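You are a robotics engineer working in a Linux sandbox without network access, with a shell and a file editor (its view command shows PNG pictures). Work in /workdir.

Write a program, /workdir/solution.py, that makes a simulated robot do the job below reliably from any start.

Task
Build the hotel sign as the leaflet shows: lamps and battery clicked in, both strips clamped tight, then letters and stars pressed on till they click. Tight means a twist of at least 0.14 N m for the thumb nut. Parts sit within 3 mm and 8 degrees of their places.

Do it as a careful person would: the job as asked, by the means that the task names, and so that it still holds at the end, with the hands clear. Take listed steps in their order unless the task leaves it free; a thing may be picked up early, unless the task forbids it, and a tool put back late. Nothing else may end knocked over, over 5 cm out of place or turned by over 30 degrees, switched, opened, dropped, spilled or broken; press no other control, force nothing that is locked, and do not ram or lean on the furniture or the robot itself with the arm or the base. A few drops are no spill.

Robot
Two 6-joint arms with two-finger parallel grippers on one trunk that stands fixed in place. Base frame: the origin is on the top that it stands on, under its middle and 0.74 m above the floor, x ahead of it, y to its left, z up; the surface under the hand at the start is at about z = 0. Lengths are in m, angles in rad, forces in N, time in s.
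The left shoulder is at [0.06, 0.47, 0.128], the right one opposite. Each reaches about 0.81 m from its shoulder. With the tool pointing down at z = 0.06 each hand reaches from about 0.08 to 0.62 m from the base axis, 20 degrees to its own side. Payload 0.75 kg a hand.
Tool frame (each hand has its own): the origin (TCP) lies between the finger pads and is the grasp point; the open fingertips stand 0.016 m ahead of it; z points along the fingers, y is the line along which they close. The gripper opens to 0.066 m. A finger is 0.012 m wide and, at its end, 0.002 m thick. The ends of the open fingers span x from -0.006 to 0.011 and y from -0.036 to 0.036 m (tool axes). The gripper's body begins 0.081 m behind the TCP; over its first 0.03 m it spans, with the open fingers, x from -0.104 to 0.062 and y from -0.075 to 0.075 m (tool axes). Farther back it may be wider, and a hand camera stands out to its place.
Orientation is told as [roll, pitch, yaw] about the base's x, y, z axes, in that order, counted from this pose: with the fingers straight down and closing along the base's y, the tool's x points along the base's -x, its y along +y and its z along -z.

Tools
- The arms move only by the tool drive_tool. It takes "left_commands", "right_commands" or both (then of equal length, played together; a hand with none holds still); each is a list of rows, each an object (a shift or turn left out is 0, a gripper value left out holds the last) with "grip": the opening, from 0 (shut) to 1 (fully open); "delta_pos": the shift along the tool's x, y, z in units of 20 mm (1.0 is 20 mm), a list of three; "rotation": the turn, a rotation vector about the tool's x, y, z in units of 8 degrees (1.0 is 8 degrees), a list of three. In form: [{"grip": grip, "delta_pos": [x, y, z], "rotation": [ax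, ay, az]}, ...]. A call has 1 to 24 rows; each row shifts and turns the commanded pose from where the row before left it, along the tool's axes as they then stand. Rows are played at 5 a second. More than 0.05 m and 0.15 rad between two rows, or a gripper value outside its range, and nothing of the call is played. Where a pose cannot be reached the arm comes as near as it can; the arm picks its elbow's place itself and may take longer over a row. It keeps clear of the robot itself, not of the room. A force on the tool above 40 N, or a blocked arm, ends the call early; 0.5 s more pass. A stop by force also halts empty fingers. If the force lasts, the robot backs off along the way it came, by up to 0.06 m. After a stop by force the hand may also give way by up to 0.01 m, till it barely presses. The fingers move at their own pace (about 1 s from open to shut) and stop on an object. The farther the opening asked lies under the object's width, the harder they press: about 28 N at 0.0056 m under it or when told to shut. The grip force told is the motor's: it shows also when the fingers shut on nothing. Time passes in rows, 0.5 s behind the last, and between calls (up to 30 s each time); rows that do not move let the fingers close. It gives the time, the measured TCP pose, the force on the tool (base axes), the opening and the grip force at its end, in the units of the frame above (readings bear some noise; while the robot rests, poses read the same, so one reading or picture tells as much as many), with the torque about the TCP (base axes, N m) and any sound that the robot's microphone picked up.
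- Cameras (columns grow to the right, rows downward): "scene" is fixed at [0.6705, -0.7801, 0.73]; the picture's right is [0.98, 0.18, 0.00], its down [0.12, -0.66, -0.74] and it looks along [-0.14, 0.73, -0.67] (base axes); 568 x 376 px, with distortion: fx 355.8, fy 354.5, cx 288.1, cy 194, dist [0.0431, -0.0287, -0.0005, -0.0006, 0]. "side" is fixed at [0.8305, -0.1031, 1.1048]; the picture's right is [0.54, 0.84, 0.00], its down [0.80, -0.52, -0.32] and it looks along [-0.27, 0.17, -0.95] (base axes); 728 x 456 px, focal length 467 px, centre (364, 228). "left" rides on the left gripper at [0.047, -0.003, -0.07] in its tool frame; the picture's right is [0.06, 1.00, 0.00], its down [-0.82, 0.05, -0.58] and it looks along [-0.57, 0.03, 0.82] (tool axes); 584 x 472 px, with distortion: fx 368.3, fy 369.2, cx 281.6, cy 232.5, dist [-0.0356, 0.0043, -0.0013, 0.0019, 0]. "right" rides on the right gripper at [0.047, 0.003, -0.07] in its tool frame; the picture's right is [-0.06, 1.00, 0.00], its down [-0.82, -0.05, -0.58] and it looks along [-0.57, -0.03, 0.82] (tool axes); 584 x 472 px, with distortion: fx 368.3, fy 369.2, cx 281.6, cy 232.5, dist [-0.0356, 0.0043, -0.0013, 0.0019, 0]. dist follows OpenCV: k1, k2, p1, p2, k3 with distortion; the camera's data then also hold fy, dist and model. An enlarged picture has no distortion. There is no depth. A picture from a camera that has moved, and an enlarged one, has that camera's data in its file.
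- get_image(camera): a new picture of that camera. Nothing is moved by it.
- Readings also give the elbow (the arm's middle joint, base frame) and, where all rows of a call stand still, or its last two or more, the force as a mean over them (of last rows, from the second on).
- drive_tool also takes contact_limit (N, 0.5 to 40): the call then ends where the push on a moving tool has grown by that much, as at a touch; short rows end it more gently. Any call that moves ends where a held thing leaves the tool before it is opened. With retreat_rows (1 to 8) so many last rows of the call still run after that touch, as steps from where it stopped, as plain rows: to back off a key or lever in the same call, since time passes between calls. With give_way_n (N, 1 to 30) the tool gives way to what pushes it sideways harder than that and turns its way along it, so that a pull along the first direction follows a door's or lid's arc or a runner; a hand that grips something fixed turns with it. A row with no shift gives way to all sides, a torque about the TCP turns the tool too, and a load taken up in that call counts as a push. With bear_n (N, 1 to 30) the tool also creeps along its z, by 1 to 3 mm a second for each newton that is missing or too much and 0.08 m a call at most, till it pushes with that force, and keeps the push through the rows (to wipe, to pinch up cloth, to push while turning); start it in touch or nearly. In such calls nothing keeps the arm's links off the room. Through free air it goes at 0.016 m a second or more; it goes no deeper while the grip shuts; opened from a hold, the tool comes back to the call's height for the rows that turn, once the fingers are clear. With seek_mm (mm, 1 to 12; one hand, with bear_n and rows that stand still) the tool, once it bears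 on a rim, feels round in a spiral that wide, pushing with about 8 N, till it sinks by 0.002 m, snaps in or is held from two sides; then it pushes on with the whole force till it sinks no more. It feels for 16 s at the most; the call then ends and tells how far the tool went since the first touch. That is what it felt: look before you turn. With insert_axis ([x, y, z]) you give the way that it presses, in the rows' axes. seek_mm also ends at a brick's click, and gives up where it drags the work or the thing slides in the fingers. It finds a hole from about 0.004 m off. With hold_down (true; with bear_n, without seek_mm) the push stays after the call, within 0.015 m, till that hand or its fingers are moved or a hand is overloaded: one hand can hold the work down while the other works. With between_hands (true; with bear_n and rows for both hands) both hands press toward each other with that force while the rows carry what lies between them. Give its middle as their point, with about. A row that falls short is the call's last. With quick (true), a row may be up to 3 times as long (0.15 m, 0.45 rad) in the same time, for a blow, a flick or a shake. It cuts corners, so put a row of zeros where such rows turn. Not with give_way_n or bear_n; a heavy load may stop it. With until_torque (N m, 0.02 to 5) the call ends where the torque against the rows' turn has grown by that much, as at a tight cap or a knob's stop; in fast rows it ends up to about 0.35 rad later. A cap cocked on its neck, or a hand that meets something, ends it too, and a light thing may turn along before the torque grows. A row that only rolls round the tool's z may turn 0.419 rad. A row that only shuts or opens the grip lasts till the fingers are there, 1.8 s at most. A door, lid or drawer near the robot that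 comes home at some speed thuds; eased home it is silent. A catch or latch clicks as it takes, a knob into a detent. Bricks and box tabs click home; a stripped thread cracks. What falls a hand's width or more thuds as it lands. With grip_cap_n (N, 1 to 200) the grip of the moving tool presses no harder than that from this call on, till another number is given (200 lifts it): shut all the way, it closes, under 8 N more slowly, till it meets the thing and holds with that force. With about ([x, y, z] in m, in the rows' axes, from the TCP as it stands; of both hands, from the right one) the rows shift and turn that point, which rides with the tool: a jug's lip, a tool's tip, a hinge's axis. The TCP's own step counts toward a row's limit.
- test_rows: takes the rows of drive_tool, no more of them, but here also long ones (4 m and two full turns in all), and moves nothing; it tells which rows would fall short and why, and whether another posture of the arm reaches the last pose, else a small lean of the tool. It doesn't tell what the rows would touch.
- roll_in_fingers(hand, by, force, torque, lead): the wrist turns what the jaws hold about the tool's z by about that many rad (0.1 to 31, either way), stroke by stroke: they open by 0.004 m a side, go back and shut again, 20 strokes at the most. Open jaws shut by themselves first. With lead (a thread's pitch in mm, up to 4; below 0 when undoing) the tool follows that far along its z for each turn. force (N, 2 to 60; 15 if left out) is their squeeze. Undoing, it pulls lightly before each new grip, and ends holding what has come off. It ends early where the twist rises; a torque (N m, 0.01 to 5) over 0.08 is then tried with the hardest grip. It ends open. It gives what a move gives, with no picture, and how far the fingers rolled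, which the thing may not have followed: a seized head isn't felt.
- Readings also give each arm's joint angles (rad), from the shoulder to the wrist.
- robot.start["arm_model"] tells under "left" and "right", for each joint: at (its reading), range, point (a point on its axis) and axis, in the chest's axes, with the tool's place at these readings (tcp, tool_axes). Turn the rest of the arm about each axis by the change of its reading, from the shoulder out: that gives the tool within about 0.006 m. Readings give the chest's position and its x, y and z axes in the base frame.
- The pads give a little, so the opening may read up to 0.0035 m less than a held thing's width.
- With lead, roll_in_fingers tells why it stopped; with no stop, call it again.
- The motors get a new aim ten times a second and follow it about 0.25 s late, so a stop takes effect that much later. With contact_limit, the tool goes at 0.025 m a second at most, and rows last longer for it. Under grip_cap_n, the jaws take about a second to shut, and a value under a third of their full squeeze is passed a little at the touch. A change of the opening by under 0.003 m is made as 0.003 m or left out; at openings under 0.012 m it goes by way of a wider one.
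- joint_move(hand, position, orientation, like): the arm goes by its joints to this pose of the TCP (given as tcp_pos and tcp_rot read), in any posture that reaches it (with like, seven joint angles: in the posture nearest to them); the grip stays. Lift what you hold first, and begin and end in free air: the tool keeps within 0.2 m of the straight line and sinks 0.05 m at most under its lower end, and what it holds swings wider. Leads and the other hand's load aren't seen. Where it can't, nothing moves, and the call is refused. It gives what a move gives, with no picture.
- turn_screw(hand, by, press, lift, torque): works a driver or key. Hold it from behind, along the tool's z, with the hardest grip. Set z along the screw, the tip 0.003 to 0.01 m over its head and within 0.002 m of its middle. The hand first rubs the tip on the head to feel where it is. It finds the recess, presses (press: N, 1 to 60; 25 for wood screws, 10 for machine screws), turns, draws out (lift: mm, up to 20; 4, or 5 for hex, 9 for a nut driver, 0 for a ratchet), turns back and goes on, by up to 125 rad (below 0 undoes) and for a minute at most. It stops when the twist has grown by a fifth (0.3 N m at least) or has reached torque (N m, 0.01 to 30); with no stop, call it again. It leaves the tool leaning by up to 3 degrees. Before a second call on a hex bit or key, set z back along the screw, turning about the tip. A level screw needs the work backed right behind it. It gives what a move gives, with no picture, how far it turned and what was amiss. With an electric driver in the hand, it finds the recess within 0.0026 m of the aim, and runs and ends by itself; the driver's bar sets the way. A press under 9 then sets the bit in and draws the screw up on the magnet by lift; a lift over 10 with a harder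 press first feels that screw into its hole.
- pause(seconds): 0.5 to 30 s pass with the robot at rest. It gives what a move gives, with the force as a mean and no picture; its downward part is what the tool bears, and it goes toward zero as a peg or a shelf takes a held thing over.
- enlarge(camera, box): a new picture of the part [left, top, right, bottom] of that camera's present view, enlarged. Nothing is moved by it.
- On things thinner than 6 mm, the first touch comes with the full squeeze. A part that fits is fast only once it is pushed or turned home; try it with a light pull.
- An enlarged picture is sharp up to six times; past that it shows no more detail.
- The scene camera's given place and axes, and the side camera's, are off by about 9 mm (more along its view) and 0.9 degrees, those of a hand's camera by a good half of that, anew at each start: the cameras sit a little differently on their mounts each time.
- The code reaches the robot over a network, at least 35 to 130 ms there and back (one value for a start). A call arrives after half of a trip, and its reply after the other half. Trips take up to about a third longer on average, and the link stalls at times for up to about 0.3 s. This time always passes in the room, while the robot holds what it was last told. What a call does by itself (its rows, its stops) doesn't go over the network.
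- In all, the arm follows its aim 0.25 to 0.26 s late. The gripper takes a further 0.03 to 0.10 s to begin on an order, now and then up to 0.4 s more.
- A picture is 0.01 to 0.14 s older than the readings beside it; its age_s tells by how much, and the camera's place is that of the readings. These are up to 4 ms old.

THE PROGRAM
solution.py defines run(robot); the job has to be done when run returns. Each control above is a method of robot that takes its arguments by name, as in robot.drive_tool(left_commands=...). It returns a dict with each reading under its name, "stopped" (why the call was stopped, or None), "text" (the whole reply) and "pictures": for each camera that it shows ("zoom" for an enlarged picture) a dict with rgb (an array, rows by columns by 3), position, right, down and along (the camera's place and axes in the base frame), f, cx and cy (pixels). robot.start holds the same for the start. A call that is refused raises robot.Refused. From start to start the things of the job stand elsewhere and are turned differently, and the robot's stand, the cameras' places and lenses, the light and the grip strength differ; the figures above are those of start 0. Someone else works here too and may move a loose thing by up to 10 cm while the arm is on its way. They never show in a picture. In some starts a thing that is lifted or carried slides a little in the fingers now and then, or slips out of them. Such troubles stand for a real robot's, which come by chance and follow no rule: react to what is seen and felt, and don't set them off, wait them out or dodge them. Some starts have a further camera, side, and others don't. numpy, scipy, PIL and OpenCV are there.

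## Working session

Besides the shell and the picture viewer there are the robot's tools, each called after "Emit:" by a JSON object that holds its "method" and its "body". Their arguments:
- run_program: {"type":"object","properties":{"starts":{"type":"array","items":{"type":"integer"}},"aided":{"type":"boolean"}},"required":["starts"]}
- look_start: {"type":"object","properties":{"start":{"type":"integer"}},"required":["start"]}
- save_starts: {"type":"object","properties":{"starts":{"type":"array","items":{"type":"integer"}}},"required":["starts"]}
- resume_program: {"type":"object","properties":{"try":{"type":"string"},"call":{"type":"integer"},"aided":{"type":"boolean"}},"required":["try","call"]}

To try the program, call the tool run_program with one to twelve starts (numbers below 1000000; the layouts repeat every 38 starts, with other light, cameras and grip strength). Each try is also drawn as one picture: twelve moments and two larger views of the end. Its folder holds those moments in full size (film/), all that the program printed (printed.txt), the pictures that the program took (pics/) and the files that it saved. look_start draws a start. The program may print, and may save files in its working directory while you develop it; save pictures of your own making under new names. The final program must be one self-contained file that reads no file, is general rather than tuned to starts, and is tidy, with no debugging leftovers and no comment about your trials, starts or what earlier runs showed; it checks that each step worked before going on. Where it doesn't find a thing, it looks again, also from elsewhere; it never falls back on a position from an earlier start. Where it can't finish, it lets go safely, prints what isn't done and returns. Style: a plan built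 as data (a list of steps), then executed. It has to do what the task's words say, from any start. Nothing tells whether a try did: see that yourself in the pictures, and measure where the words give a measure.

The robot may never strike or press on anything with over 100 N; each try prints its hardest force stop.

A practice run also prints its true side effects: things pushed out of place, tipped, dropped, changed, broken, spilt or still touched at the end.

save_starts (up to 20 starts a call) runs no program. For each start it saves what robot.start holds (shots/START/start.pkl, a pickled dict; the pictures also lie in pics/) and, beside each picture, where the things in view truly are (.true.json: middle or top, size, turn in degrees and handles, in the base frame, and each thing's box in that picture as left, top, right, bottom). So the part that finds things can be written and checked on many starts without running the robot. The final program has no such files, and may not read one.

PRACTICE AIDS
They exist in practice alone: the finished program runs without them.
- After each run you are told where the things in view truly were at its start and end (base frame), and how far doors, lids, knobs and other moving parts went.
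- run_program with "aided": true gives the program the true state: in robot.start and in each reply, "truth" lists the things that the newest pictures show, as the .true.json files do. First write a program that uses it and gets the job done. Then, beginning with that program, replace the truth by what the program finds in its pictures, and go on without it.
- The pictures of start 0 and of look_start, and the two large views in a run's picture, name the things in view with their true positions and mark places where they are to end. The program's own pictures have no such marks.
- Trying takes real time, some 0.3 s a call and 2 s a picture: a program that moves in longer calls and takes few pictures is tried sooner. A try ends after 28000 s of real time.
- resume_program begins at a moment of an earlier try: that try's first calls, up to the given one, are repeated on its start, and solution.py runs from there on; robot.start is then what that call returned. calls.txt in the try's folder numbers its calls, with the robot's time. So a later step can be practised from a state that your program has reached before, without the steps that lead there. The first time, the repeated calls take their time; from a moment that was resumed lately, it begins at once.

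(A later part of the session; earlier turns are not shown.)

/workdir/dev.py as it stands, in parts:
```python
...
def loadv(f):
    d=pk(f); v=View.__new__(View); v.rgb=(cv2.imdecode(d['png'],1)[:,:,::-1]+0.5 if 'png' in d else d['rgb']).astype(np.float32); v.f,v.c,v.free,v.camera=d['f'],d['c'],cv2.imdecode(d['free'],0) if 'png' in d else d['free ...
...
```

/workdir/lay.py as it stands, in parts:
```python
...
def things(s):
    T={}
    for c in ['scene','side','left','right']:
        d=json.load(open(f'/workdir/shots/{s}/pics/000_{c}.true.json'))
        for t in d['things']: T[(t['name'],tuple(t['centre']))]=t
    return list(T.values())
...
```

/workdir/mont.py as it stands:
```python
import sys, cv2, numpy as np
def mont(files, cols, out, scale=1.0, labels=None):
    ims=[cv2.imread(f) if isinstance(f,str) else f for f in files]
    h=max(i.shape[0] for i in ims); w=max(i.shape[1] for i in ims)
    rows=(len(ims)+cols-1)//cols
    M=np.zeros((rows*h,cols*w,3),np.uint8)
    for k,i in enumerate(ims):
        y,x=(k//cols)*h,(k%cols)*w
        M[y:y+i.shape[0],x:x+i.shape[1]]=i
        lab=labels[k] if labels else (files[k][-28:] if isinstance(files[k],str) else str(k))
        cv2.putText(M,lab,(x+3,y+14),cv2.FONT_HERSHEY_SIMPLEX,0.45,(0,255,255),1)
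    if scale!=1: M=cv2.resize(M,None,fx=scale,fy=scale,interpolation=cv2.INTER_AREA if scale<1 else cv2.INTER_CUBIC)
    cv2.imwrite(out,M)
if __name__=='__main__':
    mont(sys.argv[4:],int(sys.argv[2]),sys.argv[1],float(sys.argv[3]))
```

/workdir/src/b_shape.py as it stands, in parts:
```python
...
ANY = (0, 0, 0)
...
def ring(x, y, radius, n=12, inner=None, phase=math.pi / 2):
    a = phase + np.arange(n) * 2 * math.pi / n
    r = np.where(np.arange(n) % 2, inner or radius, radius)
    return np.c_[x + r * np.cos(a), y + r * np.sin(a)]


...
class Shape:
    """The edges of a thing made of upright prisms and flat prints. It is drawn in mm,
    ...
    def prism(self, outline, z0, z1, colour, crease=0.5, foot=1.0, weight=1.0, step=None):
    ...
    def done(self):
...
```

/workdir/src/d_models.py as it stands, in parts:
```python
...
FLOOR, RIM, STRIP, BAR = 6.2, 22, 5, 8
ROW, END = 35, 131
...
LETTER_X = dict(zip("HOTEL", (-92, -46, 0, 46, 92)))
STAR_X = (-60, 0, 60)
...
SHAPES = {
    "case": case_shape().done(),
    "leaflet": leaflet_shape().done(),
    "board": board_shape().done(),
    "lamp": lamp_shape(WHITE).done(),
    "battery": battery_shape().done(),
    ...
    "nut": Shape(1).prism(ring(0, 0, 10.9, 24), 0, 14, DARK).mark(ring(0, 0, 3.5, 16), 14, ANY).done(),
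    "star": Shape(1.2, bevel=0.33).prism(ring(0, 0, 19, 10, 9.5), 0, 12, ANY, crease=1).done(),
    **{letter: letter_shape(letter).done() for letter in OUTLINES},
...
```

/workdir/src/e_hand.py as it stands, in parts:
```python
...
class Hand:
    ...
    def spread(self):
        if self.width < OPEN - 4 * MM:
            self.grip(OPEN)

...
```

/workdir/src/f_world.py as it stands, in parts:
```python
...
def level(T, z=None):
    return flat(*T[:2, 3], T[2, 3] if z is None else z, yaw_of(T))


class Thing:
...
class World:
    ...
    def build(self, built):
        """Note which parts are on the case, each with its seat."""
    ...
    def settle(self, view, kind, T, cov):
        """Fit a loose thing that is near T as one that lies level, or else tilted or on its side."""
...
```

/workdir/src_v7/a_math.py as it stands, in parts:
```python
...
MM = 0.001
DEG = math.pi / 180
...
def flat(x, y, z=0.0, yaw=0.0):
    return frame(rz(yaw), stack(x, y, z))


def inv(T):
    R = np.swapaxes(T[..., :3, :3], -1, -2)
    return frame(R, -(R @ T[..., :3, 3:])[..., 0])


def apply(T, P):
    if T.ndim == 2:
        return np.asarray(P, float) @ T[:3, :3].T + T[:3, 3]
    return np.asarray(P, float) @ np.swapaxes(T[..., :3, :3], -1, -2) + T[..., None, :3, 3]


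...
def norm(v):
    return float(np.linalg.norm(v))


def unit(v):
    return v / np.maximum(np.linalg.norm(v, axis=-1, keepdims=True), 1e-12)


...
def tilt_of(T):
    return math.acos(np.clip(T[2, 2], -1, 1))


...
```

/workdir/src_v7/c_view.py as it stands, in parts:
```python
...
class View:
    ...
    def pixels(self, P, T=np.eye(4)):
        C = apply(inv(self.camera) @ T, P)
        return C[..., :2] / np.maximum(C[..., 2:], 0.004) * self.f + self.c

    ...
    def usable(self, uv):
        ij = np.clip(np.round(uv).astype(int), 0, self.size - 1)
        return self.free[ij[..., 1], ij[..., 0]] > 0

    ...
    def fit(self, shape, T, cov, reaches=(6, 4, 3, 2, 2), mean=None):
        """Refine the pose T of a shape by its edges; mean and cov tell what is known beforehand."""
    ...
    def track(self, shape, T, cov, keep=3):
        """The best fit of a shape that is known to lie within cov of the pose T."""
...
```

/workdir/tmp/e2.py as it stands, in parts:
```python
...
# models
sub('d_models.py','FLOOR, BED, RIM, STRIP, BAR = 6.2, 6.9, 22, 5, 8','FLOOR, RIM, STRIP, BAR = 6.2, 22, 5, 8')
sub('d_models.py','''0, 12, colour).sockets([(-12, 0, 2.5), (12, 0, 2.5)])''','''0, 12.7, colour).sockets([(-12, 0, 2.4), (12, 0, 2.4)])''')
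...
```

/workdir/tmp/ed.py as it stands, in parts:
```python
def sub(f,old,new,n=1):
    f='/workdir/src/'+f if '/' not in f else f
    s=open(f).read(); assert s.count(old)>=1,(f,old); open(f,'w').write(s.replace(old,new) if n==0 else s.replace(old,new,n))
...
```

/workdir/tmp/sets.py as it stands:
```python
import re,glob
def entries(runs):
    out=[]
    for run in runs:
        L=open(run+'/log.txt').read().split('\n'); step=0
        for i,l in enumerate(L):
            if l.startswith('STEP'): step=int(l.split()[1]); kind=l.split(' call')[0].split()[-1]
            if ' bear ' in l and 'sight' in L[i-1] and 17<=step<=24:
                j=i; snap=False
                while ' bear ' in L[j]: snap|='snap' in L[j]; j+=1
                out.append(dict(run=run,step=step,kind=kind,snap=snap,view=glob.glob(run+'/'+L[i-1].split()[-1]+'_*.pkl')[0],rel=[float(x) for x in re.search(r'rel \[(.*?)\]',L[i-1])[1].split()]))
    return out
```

View /workdir/tmp/o.png

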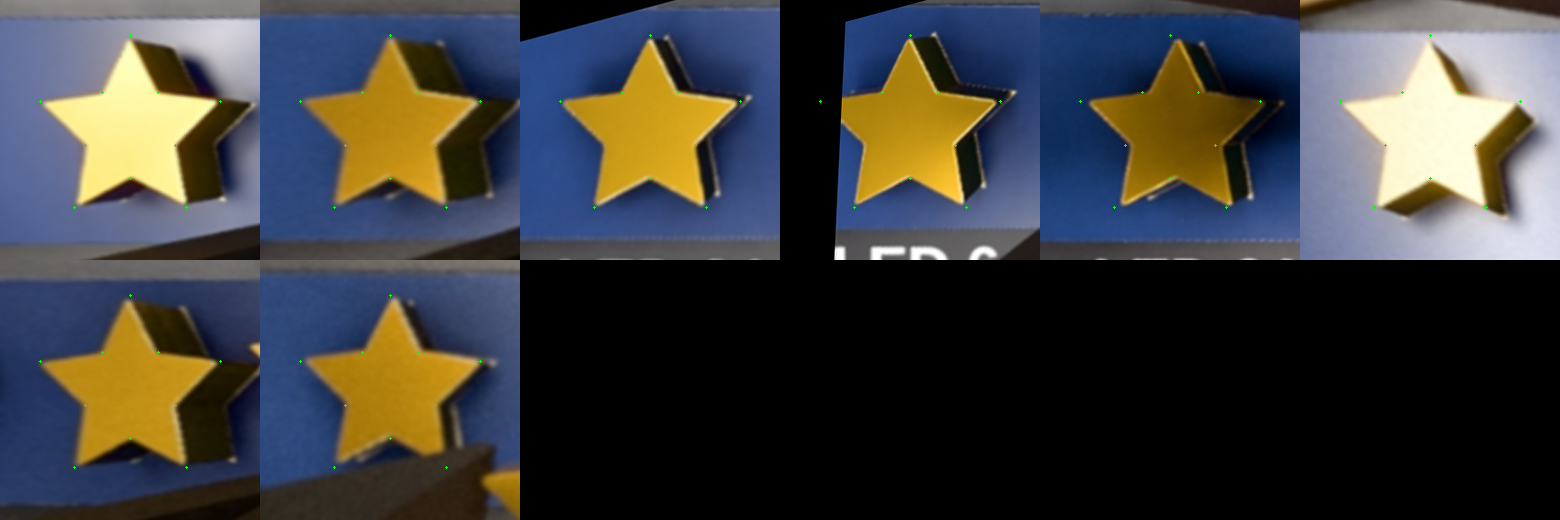

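```bash
cd /workdir && export PYTHONPATH=$PYTHONPATH:. && cat > tmp/est2.py <<'EOF'
from dev import *
import sys; sys.path.insert(0,'tmp')
from sets import entries
E=[e for e in entries(sorted(glob.glob('runs/025_start*')+glob.glob('runs/026_start*'))) if e['kind']=='star']
XS=dict(zip(range(17,25),list(LETTER_X.values())+list(STAR_X)))
VAR=[(19,9.5,12,.33),(19,9.5,12,0.12),(19,9.5,12,0),(19,10,12,.33),(19.2,9.8,12,.2)]
S=[Shape(1.2,bevel=b).prism(ring(0,0,R,10,r),0,h,ANY,crease=1).done() for R,r,h,b in VAR]
res=[]
for e in E:
    v,(P,C)=loadv(e['view']); seat=flat(XS[e['step']]*MM,ROW*MM,(RIM+STRIP)*MM)
    row=[]
    for s in S:
        f=v.track(s,P,spread((2,2,2),(0.7,0.7,1))); f=v.fit(s,f.pose,spread((2,2,2),(0.5,0.5,1)),(2,2,2))
        row.append(np.r_[(inv(C@seat)@f.pose)[:3,3]/MM,f.support])
    ray=apply(inv(C@seat),v.camera[:3,3])-row[0][:3]*MM
    print(e['run'][5:].ljust(11),e['view'][-14:-10],'SNAP' if e['snap'] else 'fail',' | '.join('%4.1f %4.1f %4.1f %.2f'%tuple(r) for r in row),(ray[:2]/ray[2]).round(1))
    res.append((e['snap'],np.array(row)))
A=np.array([r for s,r in res if s and r[0,2]<6.3]); B=np.array([r for s,r in res if not s and r[0,2]>7])
print('on pin rms',np.sqrt((A[...,:2]**2).sum(-1).mean(0)),'z',A[...,2].mean(0)); print('top',B[...,2].mean(0),B[...,2].std(0)); print('support',np.mean([r[:,3] for _,r in res],0))
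EOF
python3 tmp/est2.py
```

```text
025_start22 v280 SNAP  0.2 -0.2  5.1 0.83 | -0.9 -0.2  2.3 0.85 | -1.5 -0.2  0.7 0.89 | -0.9 -0.2  2.1 0.83 | -1.2 -0.2  1.3 0.86 [ 0.4 -0. ]
025_start22 v292 SNAP  0.3 -0.3  5.9 0.81 | -0.7 -0.3  3.2 0.84 | -1.4 -0.3  1.4 0.87 | -1.0 -0.2  2.4 0.82 | -1.2 -0.2  1.9 0.83 [ 0.3 -0. ]
025_start22 v309 SNAP  0.1 -0.4  5.3 0.86 | -0.6  0.3  2.7 0.88 | -1.0  0.6  1.2 0.89 | -0.6  0.2  2.6 0.82 | -0.8  0.5  1.8 0.87 [ 0.2 -0.2]
025_start37 v312 SNAP -1.4 -0.2  8.5 0.83 | -0.7 -0.2  5.9 0.82 | -0.3 -0.2  4.2 0.84 | -0.4 -0.2  4.8 0.82 | -0.5 -0.3  4.8 0.82 [-0.2  0. ]
025_start37 v332 fail -0.9 -0.8 10.0 0.79 | -2.2 -1.0  7.3 0.85 | -2.8 -1.0  6.0 0.85 | -2.2 -1.0  7.3 0.78 | -2.5 -1.0  6.5 0.83 [0.4 0.1]
025_start37 v335 fail  1.0  0.2  3.8 0.81 | -0.4  0.0  0.9 0.86 | -1.1 -0.1 -0.7 0.88 | -0.4  0.1  0.8 0.82 | -0.7 -0.0  0.2 0.85 [0.4 0. ]
025_start37 v348 fail -1.0 -0.4  9.1 0.84 | -1.3 -1.6  6.6 0.86 | -1.5 -2.4  5.1 0.88 | -1.5 -1.8  6.3 0.81 | -1.4 -2.0  5.8 0.84 [0.1 0.5]
025_start37 v351 SNAP  0.6  0.9  4.1 0.84 |  0.3 -0.4  1.5 0.87 |  0.1 -1.1 -0.0 0.90 |  0.1 -0.5  1.2 0.85 |  0.2 -0.7  0.7 0.87 [0.1 0.5]
025_start5  v289 SNAP  0.3  0.6  6.9 0.82 | -0.3  0.1  4.3 0.87 | -0.6 -0.2  2.9 0.87 | -0.3  0.0  4.2 0.80 | -0.6 -0.1  3.3 0.85 [0.2 0.2]
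025_start5  v305 SNAP  0.4  0.3  7.5 0.85 |  0.2 -0.0  4.2 0.95 |  0.0 -0.1  3.3 0.97 |  0.2  0.0  4.7 0.93 |  0.1 -0.1  3.3 0.96 [0.1 0.1]
025_start5  v321 SNAP  0.4 -0.3  5.7 0.87 |  0.6 -0.4  3.0 0.91 |  0.8 -0.4  1.4 0.92 |  0.6 -0.4  2.9 0.88 |  0.7 -0.4  1.8 0.93 [-0.1  0. ]
026_start1  v371 SNAP  1.0 -0.1  5.6 0.85 |  0.0 -0.1  3.3 0.86 | -0.6 -0.1  1.9 0.87 |  0.0 -0.1  3.3 0.83 | -0.3 -0.1  2.5 0.89 [0.4 0. ]
026_start1  v394 fail -0.3  1.2  9.6 0.84 | -1.5  2.1  7.4 0.87 | -2.3  2.7  6.1 0.89 | -1.4  2.1  7.5 0.80 | -1.8  2.4  6.9 0.88 [ 0.5 -0.4]
026_start1  v398 SNAP  0.9 -0.8  3.8 0.83 | -0.3  0.1  1.6 0.87 | -1.0  0.6  0.3 0.88 | -0.3  0.1  1.7 0.83 | -0.5  0.3  1.2 0.87 [ 0.5 -0.4]
026_start1  v536 SNAP  0.2 -0.0  3.6 0.84 |  0.4 -0.7  1.1 0.88 |  0.5 -1.0 -0.3 0.90 |  0.4 -0.6  1.2 0.82 |  0.5 -0.9  0.2 0.89 [-0.1  0.2]
026_start2  v322 fail -0.1 -0.1  8.1 0.86 | -0.1 -0.3  5.7 0.87 | -0.0 -0.5  4.3 0.88 | -0.1 -0.3  4.9 0.83 | -0.0 -0.4  4.3 0.87 [-0.   0.1]
026_start2  v337 SNAP  0.2  0.4  2.7 0.82 |  0.1 -0.7  0.2 0.85 |  0.1 -1.3 -1.3 0.85 | -0.1 -0.8 -0.2 0.79 |  0.1 -1.0 -0.7 0.84 [0.  0.4]
026_start2  v367 SNAP  0.2 -0.5  5.7 0.90 |  0.3 -0.8  3.3 0.94 |  0.3 -0.9  2.0 0.96 |  0.3 -0.7  2.9 0.88 |  0.3 -0.9  2.1 0.95 [-0.   0.1]
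026_start2  v376 fail  0.7  0.2  9.5 0.91 |  0.9  0.0  7.0 0.93 |  1.0 -0.1  5.6 0.94 |  0.9  0.0  6.7 0.89 |  1.0 -0.1  5.8 0.94 [-0.1  0.1]
026_start2  v380 fail  0.1  1.1  9.6 0.90 |  0.3  1.0  7.1 0.94 |  0.3  0.9  5.7 0.95 |  0.3  1.0  6.8 0.90 |  0.4  0.9  5.8 0.95 [-0.1  0. ]
026_start2  v388 fail -0.2  0.9  9.7 0.92 |  0.1  0.8  7.1 0.96 |  0.2  0.7  5.7 0.97 |  0.1  0.8  6.7 0.90 |  0.2  0.7  5.9 0.96 [-0.1  0. ]
026_start2  v391 SNAP  0.4  0.3  6.1 0.90 |  0.7  0.2  3.6 0.92 |  0.8  0.2  2.2 0.93 |  0.7  0.2  3.1 0.84 |  0.8  0.1  2.3 0.92 [-0.1  0. ]
026_start3  v287 SNAP  0.4  0.4  6.1 0.84 | -0.4  0.3  3.5 0.88 | -0.9  0.2  2.0 0.89 | -0.5  0.3  3.1 0.84 | -0.7  0.3  2.3 0.88 [0.3 0. ]
026_start3  v298 fail -0.1  0.4  8.3 0.78 |  0.9  0.4  6.0 0.82 |  1.5  0.4  4.7 0.85 |  1.1  0.5  5.6 0.78 |  1.2  0.5  5.2 0.82 [-0.4 -0. ]
026_start3  v307 fail -0.9  0.6  8.3 0.79 |  0.3  0.7  6.1 0.86 |  1.1  0.8  4.8 0.89 |  0.4  0.8  6.1 0.82 |  0.7  0.8  5.5 0.87 [-0.5 -0.1]
026_start3  v311 fail -2.2  1.2  8.4 0.80 | -0.9  1.3  6.1 0.86 | -0.2  1.4  4.8 0.88 | -0.8  1.4  6.0 0.82 | -0.5  1.4  5.5 0.86 [-0.5 -0.1]
026_start3  v315 fail -0.1 -0.5  8.3 0.81 |  1.2 -0.4  6.1 0.87 |  1.9 -0.3  4.8 0.89 |  1.3 -0.3  6.0 0.82 |  1.5 -0.3  5.5 0.87 [-0.5 -0.1]
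026_start3  v322 fail -1.0  1.4  8.4 0.83 |  0.5  1.5  6.4 0.86 |  1.5  1.5  5.3 0.88 |  0.3  1.6  6.8 0.82 |  0.8  1.5  6.1 0.86 [-0.7 -0. ]
026_start3  v329 fail -0.8  0.7  8.3 0.84 |  0.8  0.8  6.3 0.88 |  1.7  0.8  5.2 0.90 |  0.5  0.8  6.7 0.82 |  1.1  0.8  6.0 0.88 [-0.7 -0. ]
026_start3  v333 SNAP -2.6 -0.5  3.5 0.84 | -1.0 -0.4  1.4 0.89 | -0.1 -0.3  0.3 0.93 | -1.2 -0.3  1.8 0.83 | -0.8 -0.4  1.1 0.89 [-0.7 -0. ]
026_start3  v345 SNAP -0.4 -0.6  4.6 0.84 | -0.0 -0.6  2.5 0.89 |  0.2 -0.7  1.1 0.87 |  0.0 -0.6  1.9 0.80 |  0.1 -0.6  1.4 0.89 [-0.2  0. ]
026_start30 v283 SNAP -0.3 -0.6  4.9 0.80 |  0.0 -0.1  2.4 0.78 |  0.2  0.3  0.9 0.79 | -0.0  0.0  1.9 0.77 |  0.1  0.2  1.1 0.84 [-0.1 -0.2]
026_start30 v298 SNAP -0.1 -1.0  5.6 0.79 | -0.4  0.3  3.1 0.85 | -0.6  1.0  1.6 0.90 | -0.4  0.5  2.8 0.85 | -0.5  0.7  2.2 0.85 [ 0.1 -0.5]
026_start30 v319 SNAP  1.3 -0.4  4.5 0.86 | -0.1 -0.3  1.9 0.89 | -0.9 -0.2  0.5 0.93 | -0.2 -0.2  1.8 0.86 | -0.5 -0.3  1.2 0.90 [ 0.5 -0. ]
026_start8  v289 SNAP -0.1  0.5  6.6 0.82 | -0.4 -0.2  4.4 0.84 | -0.6 -0.7  3.1 0.84 | -0.4 -0.2  4.4 0.77 | -0.6 -0.5  3.6 0.83 [0.1 0.3]
026_start8  v300 SNAP  0.7 -0.3  7.8 0.83 |  0.7 -0.6  5.4 0.89 |  0.7 -0.7  4.2 0.91 |  0.7 -0.6  5.0 0.84 |  0.7 -0.7  4.2 0.90 [0.  0.1]
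026_start8  v315 fail -0.2  0.1  8.0 0.76 | -0.1 -0.2  5.4 0.83 | -0.0 -0.3  4.3 0.91 | -0.2 -0.1  5.5 0.86 | -0.1 -0.2  4.4 0.91 [-0.   0.1]
026_start8  v320 fail -0.1  0.4  9.0 0.80 |  0.0  0.3  6.3 0.87 |  0.1  0.2  4.8 0.93 | -0.0  0.3  6.1 0.88 |  0.1  0.2  5.1 0.89 [-0.  0.]
026_start8  v327 fail -0.4  1.2  8.2 0.77 | -0.4  0.9  6.1 0.86 | -0.3  0.8  4.8 0.89 | -0.4  1.0  6.0 0.87 | -0.3  0.9  5.0 0.88 [-0.   0.1]
026_start8  v332 fail  1.4  1.9  8.6 0.78 |  1.4  1.7  6.6 0.87 |  1.5  1.6  5.3 0.90 |  1.4  1.7  6.4 0.88 |  1.4  1.6  5.5 0.89 [-0.   0.1]
on pin rms [0.98 0.64 1.01 0.71 0.84] z [4.86 2.38 0.93 2.17 1.45]
top [8.78 6.46 5.14 6.31 5.58] [0.62 0.55 0.52 0.64 0.63]
support [0.83 0.87 0.89 0.84 0.88]
```

```bash
cd /workdir && grep -l "seek" exp/* src_v*/* runs/*/solution.py 2>/dev/null | head -20; grep -h -o "seek[^\"]*" runs/*/printed.txt runs/*/log.txt 2>/dev/null | head; sed -n '/STEP 19/,/STEP 20/p' runs/026_start2/log.txt | grep -v "^     " | cut -c1-170 | sed -n 1,14p;  sed -n '/STEP 19/,/STEP 20/p' runs/026_start2/log.txt | grep -v "^     " | cut -c1-170 | sed -n 36,64p
```

```text
exp/e5.py
runs/011_start37/solution.py
seek_mm': 4, 'insert_axis': [-0.07564395950082531, 0.004289705371526788, 0.9971256640057276]} t 38.2 tip [484.7  96.4  13.2] dq [  -6  -61  144   -1 -133  -34] lag [  11   15 -126   -7  122   35] F [-6.4, 10.6, 10.0] w 0.0172 33.3  [('the left tool went since the first touch', [-0.0057, 0.0004, -0.0039])]
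seek_mm': 4, 'insert_axis': [-0.346277546583568, 0.011349463481852864, 0.9380634575607021]} t 72.2 tip [440.2 -22.8   8.9] dq [   5  -52  149  -48 -189   52] lag [ -12    0 -128   44  168  -55] F [-1.3, 3.0, 2.2] w 0.0172 32.6 stopped in row 3 (left hand): it sank and bears again, or is held from two sides; the commanded pose is now the measured one [('the left tool went since the first touch', [0.0002, -0.0001, -0.0046])]
seek_mm': 4, 'insert_axis': [-0.4321403639599586, 0.008760352669987436, 0.901763806136425]} t 105.6 tip [517.6  33.7   9.7] dq [ -1  -7  62   9 -79 -21] lag [  2  -5 -63 -13  76  24] F [4.3, 1.1, 6.9] w 0.0172 33.0  [('the left tool went since the first touch', [-0.0012, 0.004, -0.0082])]
STEP 19 press on the T call 682 t 949.7 cpu 108 MB 257
  route T [623 313   7   2   0] ('left', 'lean', 15, 'open', 55, 'tip', [1, 0, 6], 'elbow 0.97')
  thing 0.88 [619.2 320.6   4.9   1.3   0.7] change [-3.7  8.1 -2.4  0.7  0.9 -0.6] v220
  route T [619 321   5   1   1] ('left', 'lean', 14, 'open', 55, 'tip', [1, 0, 6], 'elbow 0.99')
  thing 0.91 [618.6 320.8   4.7   1.6   1.3] change [-0.6  0.3 -0.3  0.7  0.   0.2] v221
  thing 0.82 [619.6 319.4   3.5   1.6   1.3] change [ 1.  -1.5 -1.1  0.1 -0.8 -0. ] v222
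  load 0.85 K [ 1.4  0.2 22. ] v223
  onward 0.3 ([366, -31, 27, -92, 0], 'SEAT', 'lean', 15, 'elbow 0.87') tip [0.9 0.1 7. ] firm [0.]
!!! REFUSED joint_move it found no way there; nothing moved
  sight 0.79 rel [-11.3  -0.7  80.8   1.4   0.1  -0.7] K [ 1.4  0.  21.6] case 0.73 [401.4 -29.9  -0.2 -92.1   0.5] v224
  sight 0.74 rel [-4.4  1.5 25.5  4.1  9.4  0. ] K [-1.  -1.4 21.2] case 0.64 [403.1 -32.5  -0.3 -92.2   0.7] v225
  sight 0.71 rel [-2.   1.1 12.6 -0.1  0.7  0.2] K [-1.  -1.3 21.2] case 0.74 [403.3 -33.9   0.  -92.6   0.7] v226
  sight 0.72 rel [-2.  -0.3 10.5 -0.2  0.6 -0. ] K [-1.1 -1.2 21.3] case 0.73 [403.8 -34.7  -0.  -92.5   0.5] v227
  sight 0.73 rel [-0.4 -0.7 11.1 -0.   0.4  0.1] K [-1.2 -1.2 21.3] case 0.71 [404.  -35.2   0.  -92.5   0.3] v228
  sight 0.76 rel [-0.5 -0.8 12.4  0.1  0.3 -0. ] K [-0.2 -1.3 19.8] case 0.74 [403.  -35.7  -0.1 -92.1   0.1] v250
  sight 0.76 rel [-1.7  0.5  9.3  0.5  0.6 -0.2] K [-0.2 -1.3 19.7] case 0.69 [402.9 -35.3  -0.1 -92.2   0.2] v251
  sight 0.78 rel [-0.8  0.8 10.4  0.5  0.5  0. ] K [-0.2 -1.3 19.7] case 0.66 [402.9 -35.8   0.1 -92.2   0.1] v252
  sight 0.77 rel [ 1.   3.  11.7  1.  -0.   0.2] K [-0.1 -1.3 19.5] case 0.67 [403.  -35.9   0.1 -92.2   0.1] v253
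  sight 0.78 rel [ 0.3  0.  12.   0.2  0.  -0.4] K [-0.1 -1.3 19.5] case 0.73 [402.6 -35.5  -0.2 -92.1   0.2] v254
  sight 0.79 rel [ 0.3  1.4 13.   0.9  0.1  0.1] K [-0.  -1.3 19.4] case 0.68 [402.8 -35.8  -0.1 -92.1   0.2] v255
  sight 0.78 rel [ 0.1  2.1  8.3  1.3 -0.9  0.3] K [ 0.  -1.3 19.4] case 0.72 [402.6 -36.4   0.  -92.2   0.1] v256
  sight 0.83 rel [ 0.5  0.8  5.9  1.9 -3.  -1. ] K [ 1.1 -1.3 19.7] case 0.71 [403.  -36.4   0.3 -92.2   0.2] v257
  sight 0.86 rel [-1.2 -0.7  9.   1.4 -2.5 -1.3] K [ 1.2 -1.3 19.7] case 0.71 [402.5 -36.    0.  -92.1   0.1] v258
  sight 0.86 rel [ 0.2 -0.9 12.9  0.8 -2.6  0.2] K [ 1.3 -1.3 19.6] case 0.74 [402.8 -35.8  -0.1 -92.1   0.1] v259
  sight 0.86 rel [-0.1 -0.9  5.9  1.4 -3.3  0.2] K [ 1.2 -1.3 19.6] case 0.67 [402.6 -36.4   0.2 -92.1   0.2] v260
  sight 0.72 rel [-2.1 -0.9  3.1  1.4 -3.2  0.9] K [ 0.8 -1.6 19.4] case 0.71 [402.2 -36.3  -0.1 -92.2   0.2] v261
!!! TROUBLE in see_laid the T hasn't come down on its seat v262
   case 0.74 [403.3 -29.9   0.1 -92.3   0.1] err [ 0.8  0.2 -0.  -0.2  0.5 -0.2] v263
  shots v264
  route T [363 -37  26 -91   3] ('right', 'lean', 21, 'open', 55, 'tip', [-1, 0, 6], 'elbow 1.29')
  thing 0.86 [364.  -30.3  33.2 -90.9  20.8] change [-6.   1.1  7.   1.6 22.2  0.4] v265
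  route T [364 -30  33 -91  21] ('left', 'lean', 7, 'open', 55, 'tip', [2, 0, 7], 'elbow 0.61')
  thing 0.80 [365.2 -37.2  21.8 -90.9   2.3] change [ 10.5   1.4  -8.2   1.3 -18.5   0.1] v266
  route T [365 -37  22 -91   2] ('left', 'lean', 13, 'open', 55, 'tip', [1, 0, 6], 'elbow 0.79')
  thing 0.81 [365.1 -36.9  30.1 -91.6  13.4] change [-0.7 -0.   8.3  4.  10.3 -0.7] v267
  route T [365 -37  30 -92  13] ('left', 'lean', 10, 'open', 55, 'tip', [1, 0, 6], 'elbow 0.74')
  thing 0.82 [366.8 -36.   32.1 -91.8  17.5] change [-1.3  1.8  1.5  3.4  3.   0.1] v268
  thing 0.89 [365.2 -35.2  31.7 -89.7  20.1] change [-0.6 -1.6 -0.3 -9.   4.5  0.6] v269
  load 0.76 K [ 1.3  1.  17.2] v270
  onward inf False tip [1.6 0.5 2.9] firm [inf]
!!! TROUBLE in fetch the T lies badly in the fingers v271
  onward inf False tip [1.6 0.5 2.9] firm [inf]
   case 0.74 [403.7 -29.7   0.1 -92.3   0.1] err [ 0.8  0.3 -0.1 -0.2  0.4 -0.2] v272
```

```bash
cd /workdir && export PYTHONPATH=$PYTHONPATH:. && python3 - <<'EOF'
import sys; sys.path.insert(0,'tmp')
from ed import *
sub('d_models.py','Shape(1.2, bevel=0.33)','Shape(1.2, bevel=0.14)')
EOF
cat > tmp/prints.py <<'EOF'
from dev import *
rows=[]
for run in sorted(glob.glob('runs/025_start*')+glob.glob('runs/026_start*')):
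  fs=sorted(glob.glob(run+'/v*_case.pkl'))
  n=0
  for f in fs:
    v,(C,)=loadv(f)
    kinds=[k for k,_ in v.built]
    if 'star strip' not in kinds or n>5: continue
    n+=1
    w=World(); w.things.append(Thing('case',level(C,0))); w.build(v.built)
    for kind,x,y in [(k,x,-ROW) for k,x in LETTER_X.items()]+[('star',x,ROW) for x in STAR_X]:
        T=C@flat(x*MM,y*MM,27*MM)
        if v.usable(v.pixels(SHAPES[kind].point,T)).mean()<0.9: continue
        real=any(k==kind and abs(s[0,3]-x*MM)<0.005 for k,s in v.built)
        S=T if real else T@flat(0,0,-SHAPES[kind].top)
        fit=w.settle(v,kind,S,spread(0,0))
        ray=unit(v.camera[:3,3]-T[:3,3])
        rows.append((real,kind=='star',math.acos(ray[2])/DEG,fit.support,norm(v.camera[:3,3]-T[:3,3]),tilt_of(fit.pose)/DEG))
R=np.array(rows,float)
for star in (0,1):
  for a,b in ((0,12),(12,20),(20,28),(28,40),(40,70)):
    for real in (0,1):
        m=(R[:,0]==real)&(R[:,1]==star)&(R[:,2]>=a)&(R[:,2]<b)
        print('star' if star else 'letter',a,b,'real ' if real else 'print',m.sum(),np.percentile(R[m,3],[0,10,50,90,100]) if m.any() else '')
EOF
python3 tmp/prints.py
```

```text
letter 0 12 print 5 [0.18 0.37 0.8  0.86 0.88]
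letter 0 12 real  1 [0.79 0.79 0.79 0.79 0.79]
letter 12 20 print 21 [0.08 0.47 0.74 0.81 0.85]
letter 12 20 real  7 [0.68 0.69 0.71 0.78 0.8 ]
letter 20 28 print 22 [0.21 0.38 0.52 0.67 0.79]
letter 20 28 real  3 [0.65 0.65 0.66 0.66 0.66]
letter 28 40 print 31 [0.2  0.35 0.39 0.63 0.91]
letter 28 40 real  10 [0.51 0.56 0.91 0.93 0.93]
letter 40 70 print 25 [0.33 0.42 0.44 0.48 0.62]
letter 40 70 real  7 [0.51 0.52 0.56 0.7  0.85]
star 0 12 print 5 [0.88 0.9  0.94 0.98 0.99]
star 0 12 real  0 
star 12 20 print 8 [0.57 0.6  0.83 0.89 0.9 ]
star 12 20 real  0 
star 20 28 print 14 [0.55 0.55 0.6  0.71 0.8 ]
star 20 28 real  0 
star 28 40 print 30 [0.56 0.57 0.58 0.6  0.64]
star 28 40 real  4 [0.63 0.63 0.67 0.72 0.73]
star 40 70 print 18 [0.57 0.57 0.59 0.66 0.88]
star 40 70 real  3 [0.69 0.69 0.72 0.73 0.74]
```

```bash
cd /workdir && R=runs/026_start1; sed -n 1060,1080p $R/log.txt | grep -v "^     " | cut -c1-180; echo ...; sed -n 1200,1760p $R/log.txt | grep -v "^     \|shots\|find {'star': 1} $\|   case" | cut -c1-170
```

```text
  thing 0.79 [518.1 284.9   3.9  55.1   0.7] change [ 0.5 -2.7 -0.8  0.5 -0.4  0.6] v351
  thing 0.80 [517.9 284.6   5.   54.9   1.3] change [-0.4  0.1  1.1 -1.9  0.4 -0.3] v352
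  load 0.80 K [ 4.8  3.1 16.7] v353
  onward 0.2 ([416, 50, 27, 63, 0], 'SEAT', 'lean', 7, 'elbow 0.98') tip [ 2.7 -1.7  1.2] firm [0.]
  sight 0.75 rel [ 3.4  5.6 84.1  0.7 -2.1 -0.8] K [ 5.1  3.1 15.7] case 0.74 [391.1 -15.1   0.5 -80.4   0.7] v354
  sight 0.80 rel [-0.3  0.4 28.5  0.4 -0.3 -0.3] K [ 5.2  3.  15.2] case 0.72 [392.1 -14.3   0.1 -80.5   0.2] v355
  sight 0.76 rel [ 1.4 -0.9 13.6 -0.   0.1  0.2] K [ 5.3  3.  14.8] case 0.71 [390.5 -14.4   0.1 -80.8   0.1] v356
!!! TROUBLE in enter the star has slid in the fingers v357
  onward inf False tip [ 2.9 -1.5 -0.8] firm [inf]
...
  sight 0.84 rel [-0.8  0.7  9.7 -0.6 -0.6  0.2] K [ 4.9 -2.8 17.7] case 0.71 [391.2 -12.8   0.  -80.7   0. ] v392
  sight 0.84 rel [-0.5  0.3  9.6 -0.7 -0.8 -0.1] K [ 4.9 -2.8 17.7] case 0.70 [391.1 -13.1  -0.1 -80.7   0.1] v393
  sight 0.84 rel [-0.5 -1.2  9.6 -1.1 -1.  -0.1] K [ 4.9 -2.8 17.6] case 0.70 [391.  -12.4   0.1 -80.9   0.1] v394
  sight 0.83 rel [-0.6  0.9 10.9 -0.4 -0.4 -0.1] K [ 4.9 -2.8 17.6] case 0.69 [391.2 -13.1  -0.  -80.7   0.1] v395
  sight 0.83 rel [ 0.1 -0.2 10.5 -0.6 -0.7 -0.1] K [ 5.  -2.8 17.6] case 0.70 [391.3 -13.1   0.1 -80.8   0. ] v396
  sight 0.84 rel [ 0.3  0.9  8.9 -0.3 -0.5 -0.1] K [ 5.  -2.8 17.6] case 0.70 [391.3 -12.9  -0.  -80.7   0.1] v397
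  sight 0.83 rel [-0.3  1.3  4.  -0.3 -0.3 -0.1] K [ 4.8 -2.8 17.8] case 0.68 [391.1 -12.7  -0.1 -80.7   0.1] v398
  KEPT star [   0.   35.   27. -144.    0.] v399
STEP 24 press on the star call 1152 t 1359.4 cpu 168 MB 255
  route star [521 284  10  53   1] ('left', 'lean', 32, 'open', 47, 'tip', [0, -4, 7], 'elbow 1.59')
  thing 0.74 [520.2 282.8   9.6  52.2   0.9] change [-1.   0.2 -0.5 -1.  -1.9 -0.4] v400
  thing 0.77 [519.  282.7  11.3  52.3   0.7] change [-0.8  0.8  1.7 -0.1  0.3  0. ] v401
!!! TROUBLE in see_load the star has slipped out of the fingers v402
  find {'star': 1} star 0.74/1.00 [519 288   8   5   1]
  route star [519 288   8   5   1] ('left', 'lean', 33, 'open', 47, 'tip', [3, -1, 7], 'elbow 1.41')
  thing 0.73 [518.9 287.2   6.    5.4   1.2] change [-0.1 -0.8 -1.9  1.2 -0.1 -0.1] v405
  thing 0.73 [517.9 286.4   9.9   5.1   0.4] change [-1.1 -0.6  3.9 -0.9 -0.8 -0.3] v406
  load 0.85 K [ 1.2 -2.7 22.1] v407
  onward 3.7 ([431, -43, 27, -111, 0], 'REST', 'lean', 22, 'elbow 0.72') tip [ 1.4 -2.2  7.2] firm [0.]
!!! REFUSED joint_move it found no way there; nothing moved
  route star [ 431  -42   27 -111    0] ('right', 'lean', 8, 'open', 47, 'tip', [0, 3, 5], 'elbow 0.88')
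!!! TROUBLE in see_thing the star isn't where it was v408
  find {'star': 1} star 0.67/1.00 [347 115  -4  47  44]
  route star [347 115  -4  47  44] None
!!! TROUBLE in pick no way is seen to bring the star to its place v421
  DRAG [391 -12   0 -81   0] ('->', [382, -31, 0, -86, 0], 'right', [95, 36, 22], 'lean', 0, 2)
  DRAG [380 -29   0 -87   0] ('->', [368, -36, 0, -88, 0], 'right', [45, -35, 22], 'lean', 0, 1)
  DRAG [369 -38   0 -89   0] None
  find {'star': 1} star 0.72/1.56 [366  94  -4  62  43]
  route star [366  94  -4  62  43] None
!!! TROUBLE in pick no way is seen to bring the star to its place v438
  DRAG [368 -38   0 -88   0] ('->', [388, -41, 0, -95, 0], 'left', [-95, -35, 22], 'lean', 0, 2)
  DRAG [384 -42   0 -95   0] ('->', [397, -37, 0, -94, 0], 'right', [45, -35, 22], 'lean', 0, 1)
  DRAG [395 -35   0 -94   0] None
  find {'star': 1} star 0.68/1.55 [367  96  -2  65  40]
  route star [367  96  -2  65  40] None
!!! TROUBLE in pick no way is seen to bring the star to its place v455
  DRAG [394 -35   0 -94   0] ('->', [413, -40, 0, -100, 0], 'left', [-95, -35, 22], 'lean', 0, 2)
  DRAG [ 411  -39    0 -100    0] ('->', [394, -21, 0, -105, 0], 'right', [95, 36, 22], 'lean', 0, 2)
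  DRAG [ 395  -21    0 -106    0] ('->', [402, -31, 0, -104, 0], 'right', [95, 36, 22], 'lean', 0, 1)
  DRAG [ 400  -26    0 -103    0] ('->', [408, -35, 0, -101, 0], 'right', [95, 36, 22], 'lean', 0, 1)
  DRAG [ 406  -34    0 -100    0] ('->', [417, -40, 0, -98, 0], 'right', [45, -35, 22], 'lean', 0, 1)
  DRAG [415 -38   0 -96   0] ('->', [388, -12, 0, -103, 0], 'right', [95, 36, 22], 'lean', 0, 3)
  DRAG [ 391  -16    0 -105    0] None
  find {'star': 1} star 0.78/0.71 [386 122   1  39  41]
  route star [386 122   1  39  41] None
!!! TROUBLE in pick no way is seen to bring the star to its place v480
  DRAG [ 391  -15    0 -105    0] ('->', [413, -34, 0, -102, 0], 'right', [45, 36, 22], 'lean', 0, 2)
  DRAG [ 407  -30    0 -100    0] ('->', [418, -36, 0, -98, 0], 'right', [45, -35, 22], 'lean', 0, 1)
  DRAG [413 -32   0 -97   0] ('->', [420, -43, 0, -95, 0], 'right', [45, -35, 22], 'lean', 0, 1)
  DRAG [418 -39   0 -94   0] ('->', [435, -33, 0, -101, 0], 'left', [-95, -35, 22], 'lean', 0, 2)
  DRAG [ 432  -36    0 -101    0] None
  find {'star': 1} star 0.85/1.00 [466 -96  32  42  14]
  route star [466 -96  32  42  14] ('right', 'lean', 4, 'open', 47, 'tip', [-1, -3, 6], 'elbow 0.74')
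  thing 0.91 [468.3 -97.1  31.9  42.6  16.7] change [ 0.5 -2.4 -0.2 -1.1  3.6  0.2] v520
  thing 0.87 [467.2 -97.8  31.3  42.7  20.6] change [-1.1  0.1 -0.9  0.3  3.9 -0. ] v521
!!! TROUBLE in pick the fingers met something on their way down v522
  route star [467 -96  36  42  14] ('right', 'lean', 2, 'open', 47, 'tip', [-1, -3, 6], 'elbow 0.73')
  thing 0.87 [467.6 -95.4  33.7  42.3  16.3] change [ 1.5  0.  -2.4 -0.1  2.2  0.5] v525
  thing 0.82 [467.1 -96.6  30.4  42.4  20.2] change [-0.4 -1.  -3.4 -0.6  4.5 -0.4] v526
  load 0.80 K [ 2.  -3.5 21.7] v527
  onward 0.3 ([455, -102, 27, 43, 0], 'SEAT', 'lean', 11, 'elbow 1.05') tip [-1.1 -3.   6.6] firm [0.]
  sight 0.72 rel [-3.1  7.  67.5  0.2  1.1 -0.1] K [ 2.4 -3.5 20.8] case 0.77 [ 431.3  -37.2    0.  -100.6    0.1] v528
  sight 0.77 rel [-1.1  0.2 21.9 -0.3  0.8 -0.2] K [ 2.5 -3.5 20.4] case 0.77 [ 432.6  -36.6    0.2 -100.4    0.2] v529
  sight 0.79 rel [-0.8  0.7 11.4 -0.1  0.2 -0. ] K [ 2.6 -3.5 20.4] case 0.78 [ 432.9  -36.6    0.3 -100.3    0. ] v530
```

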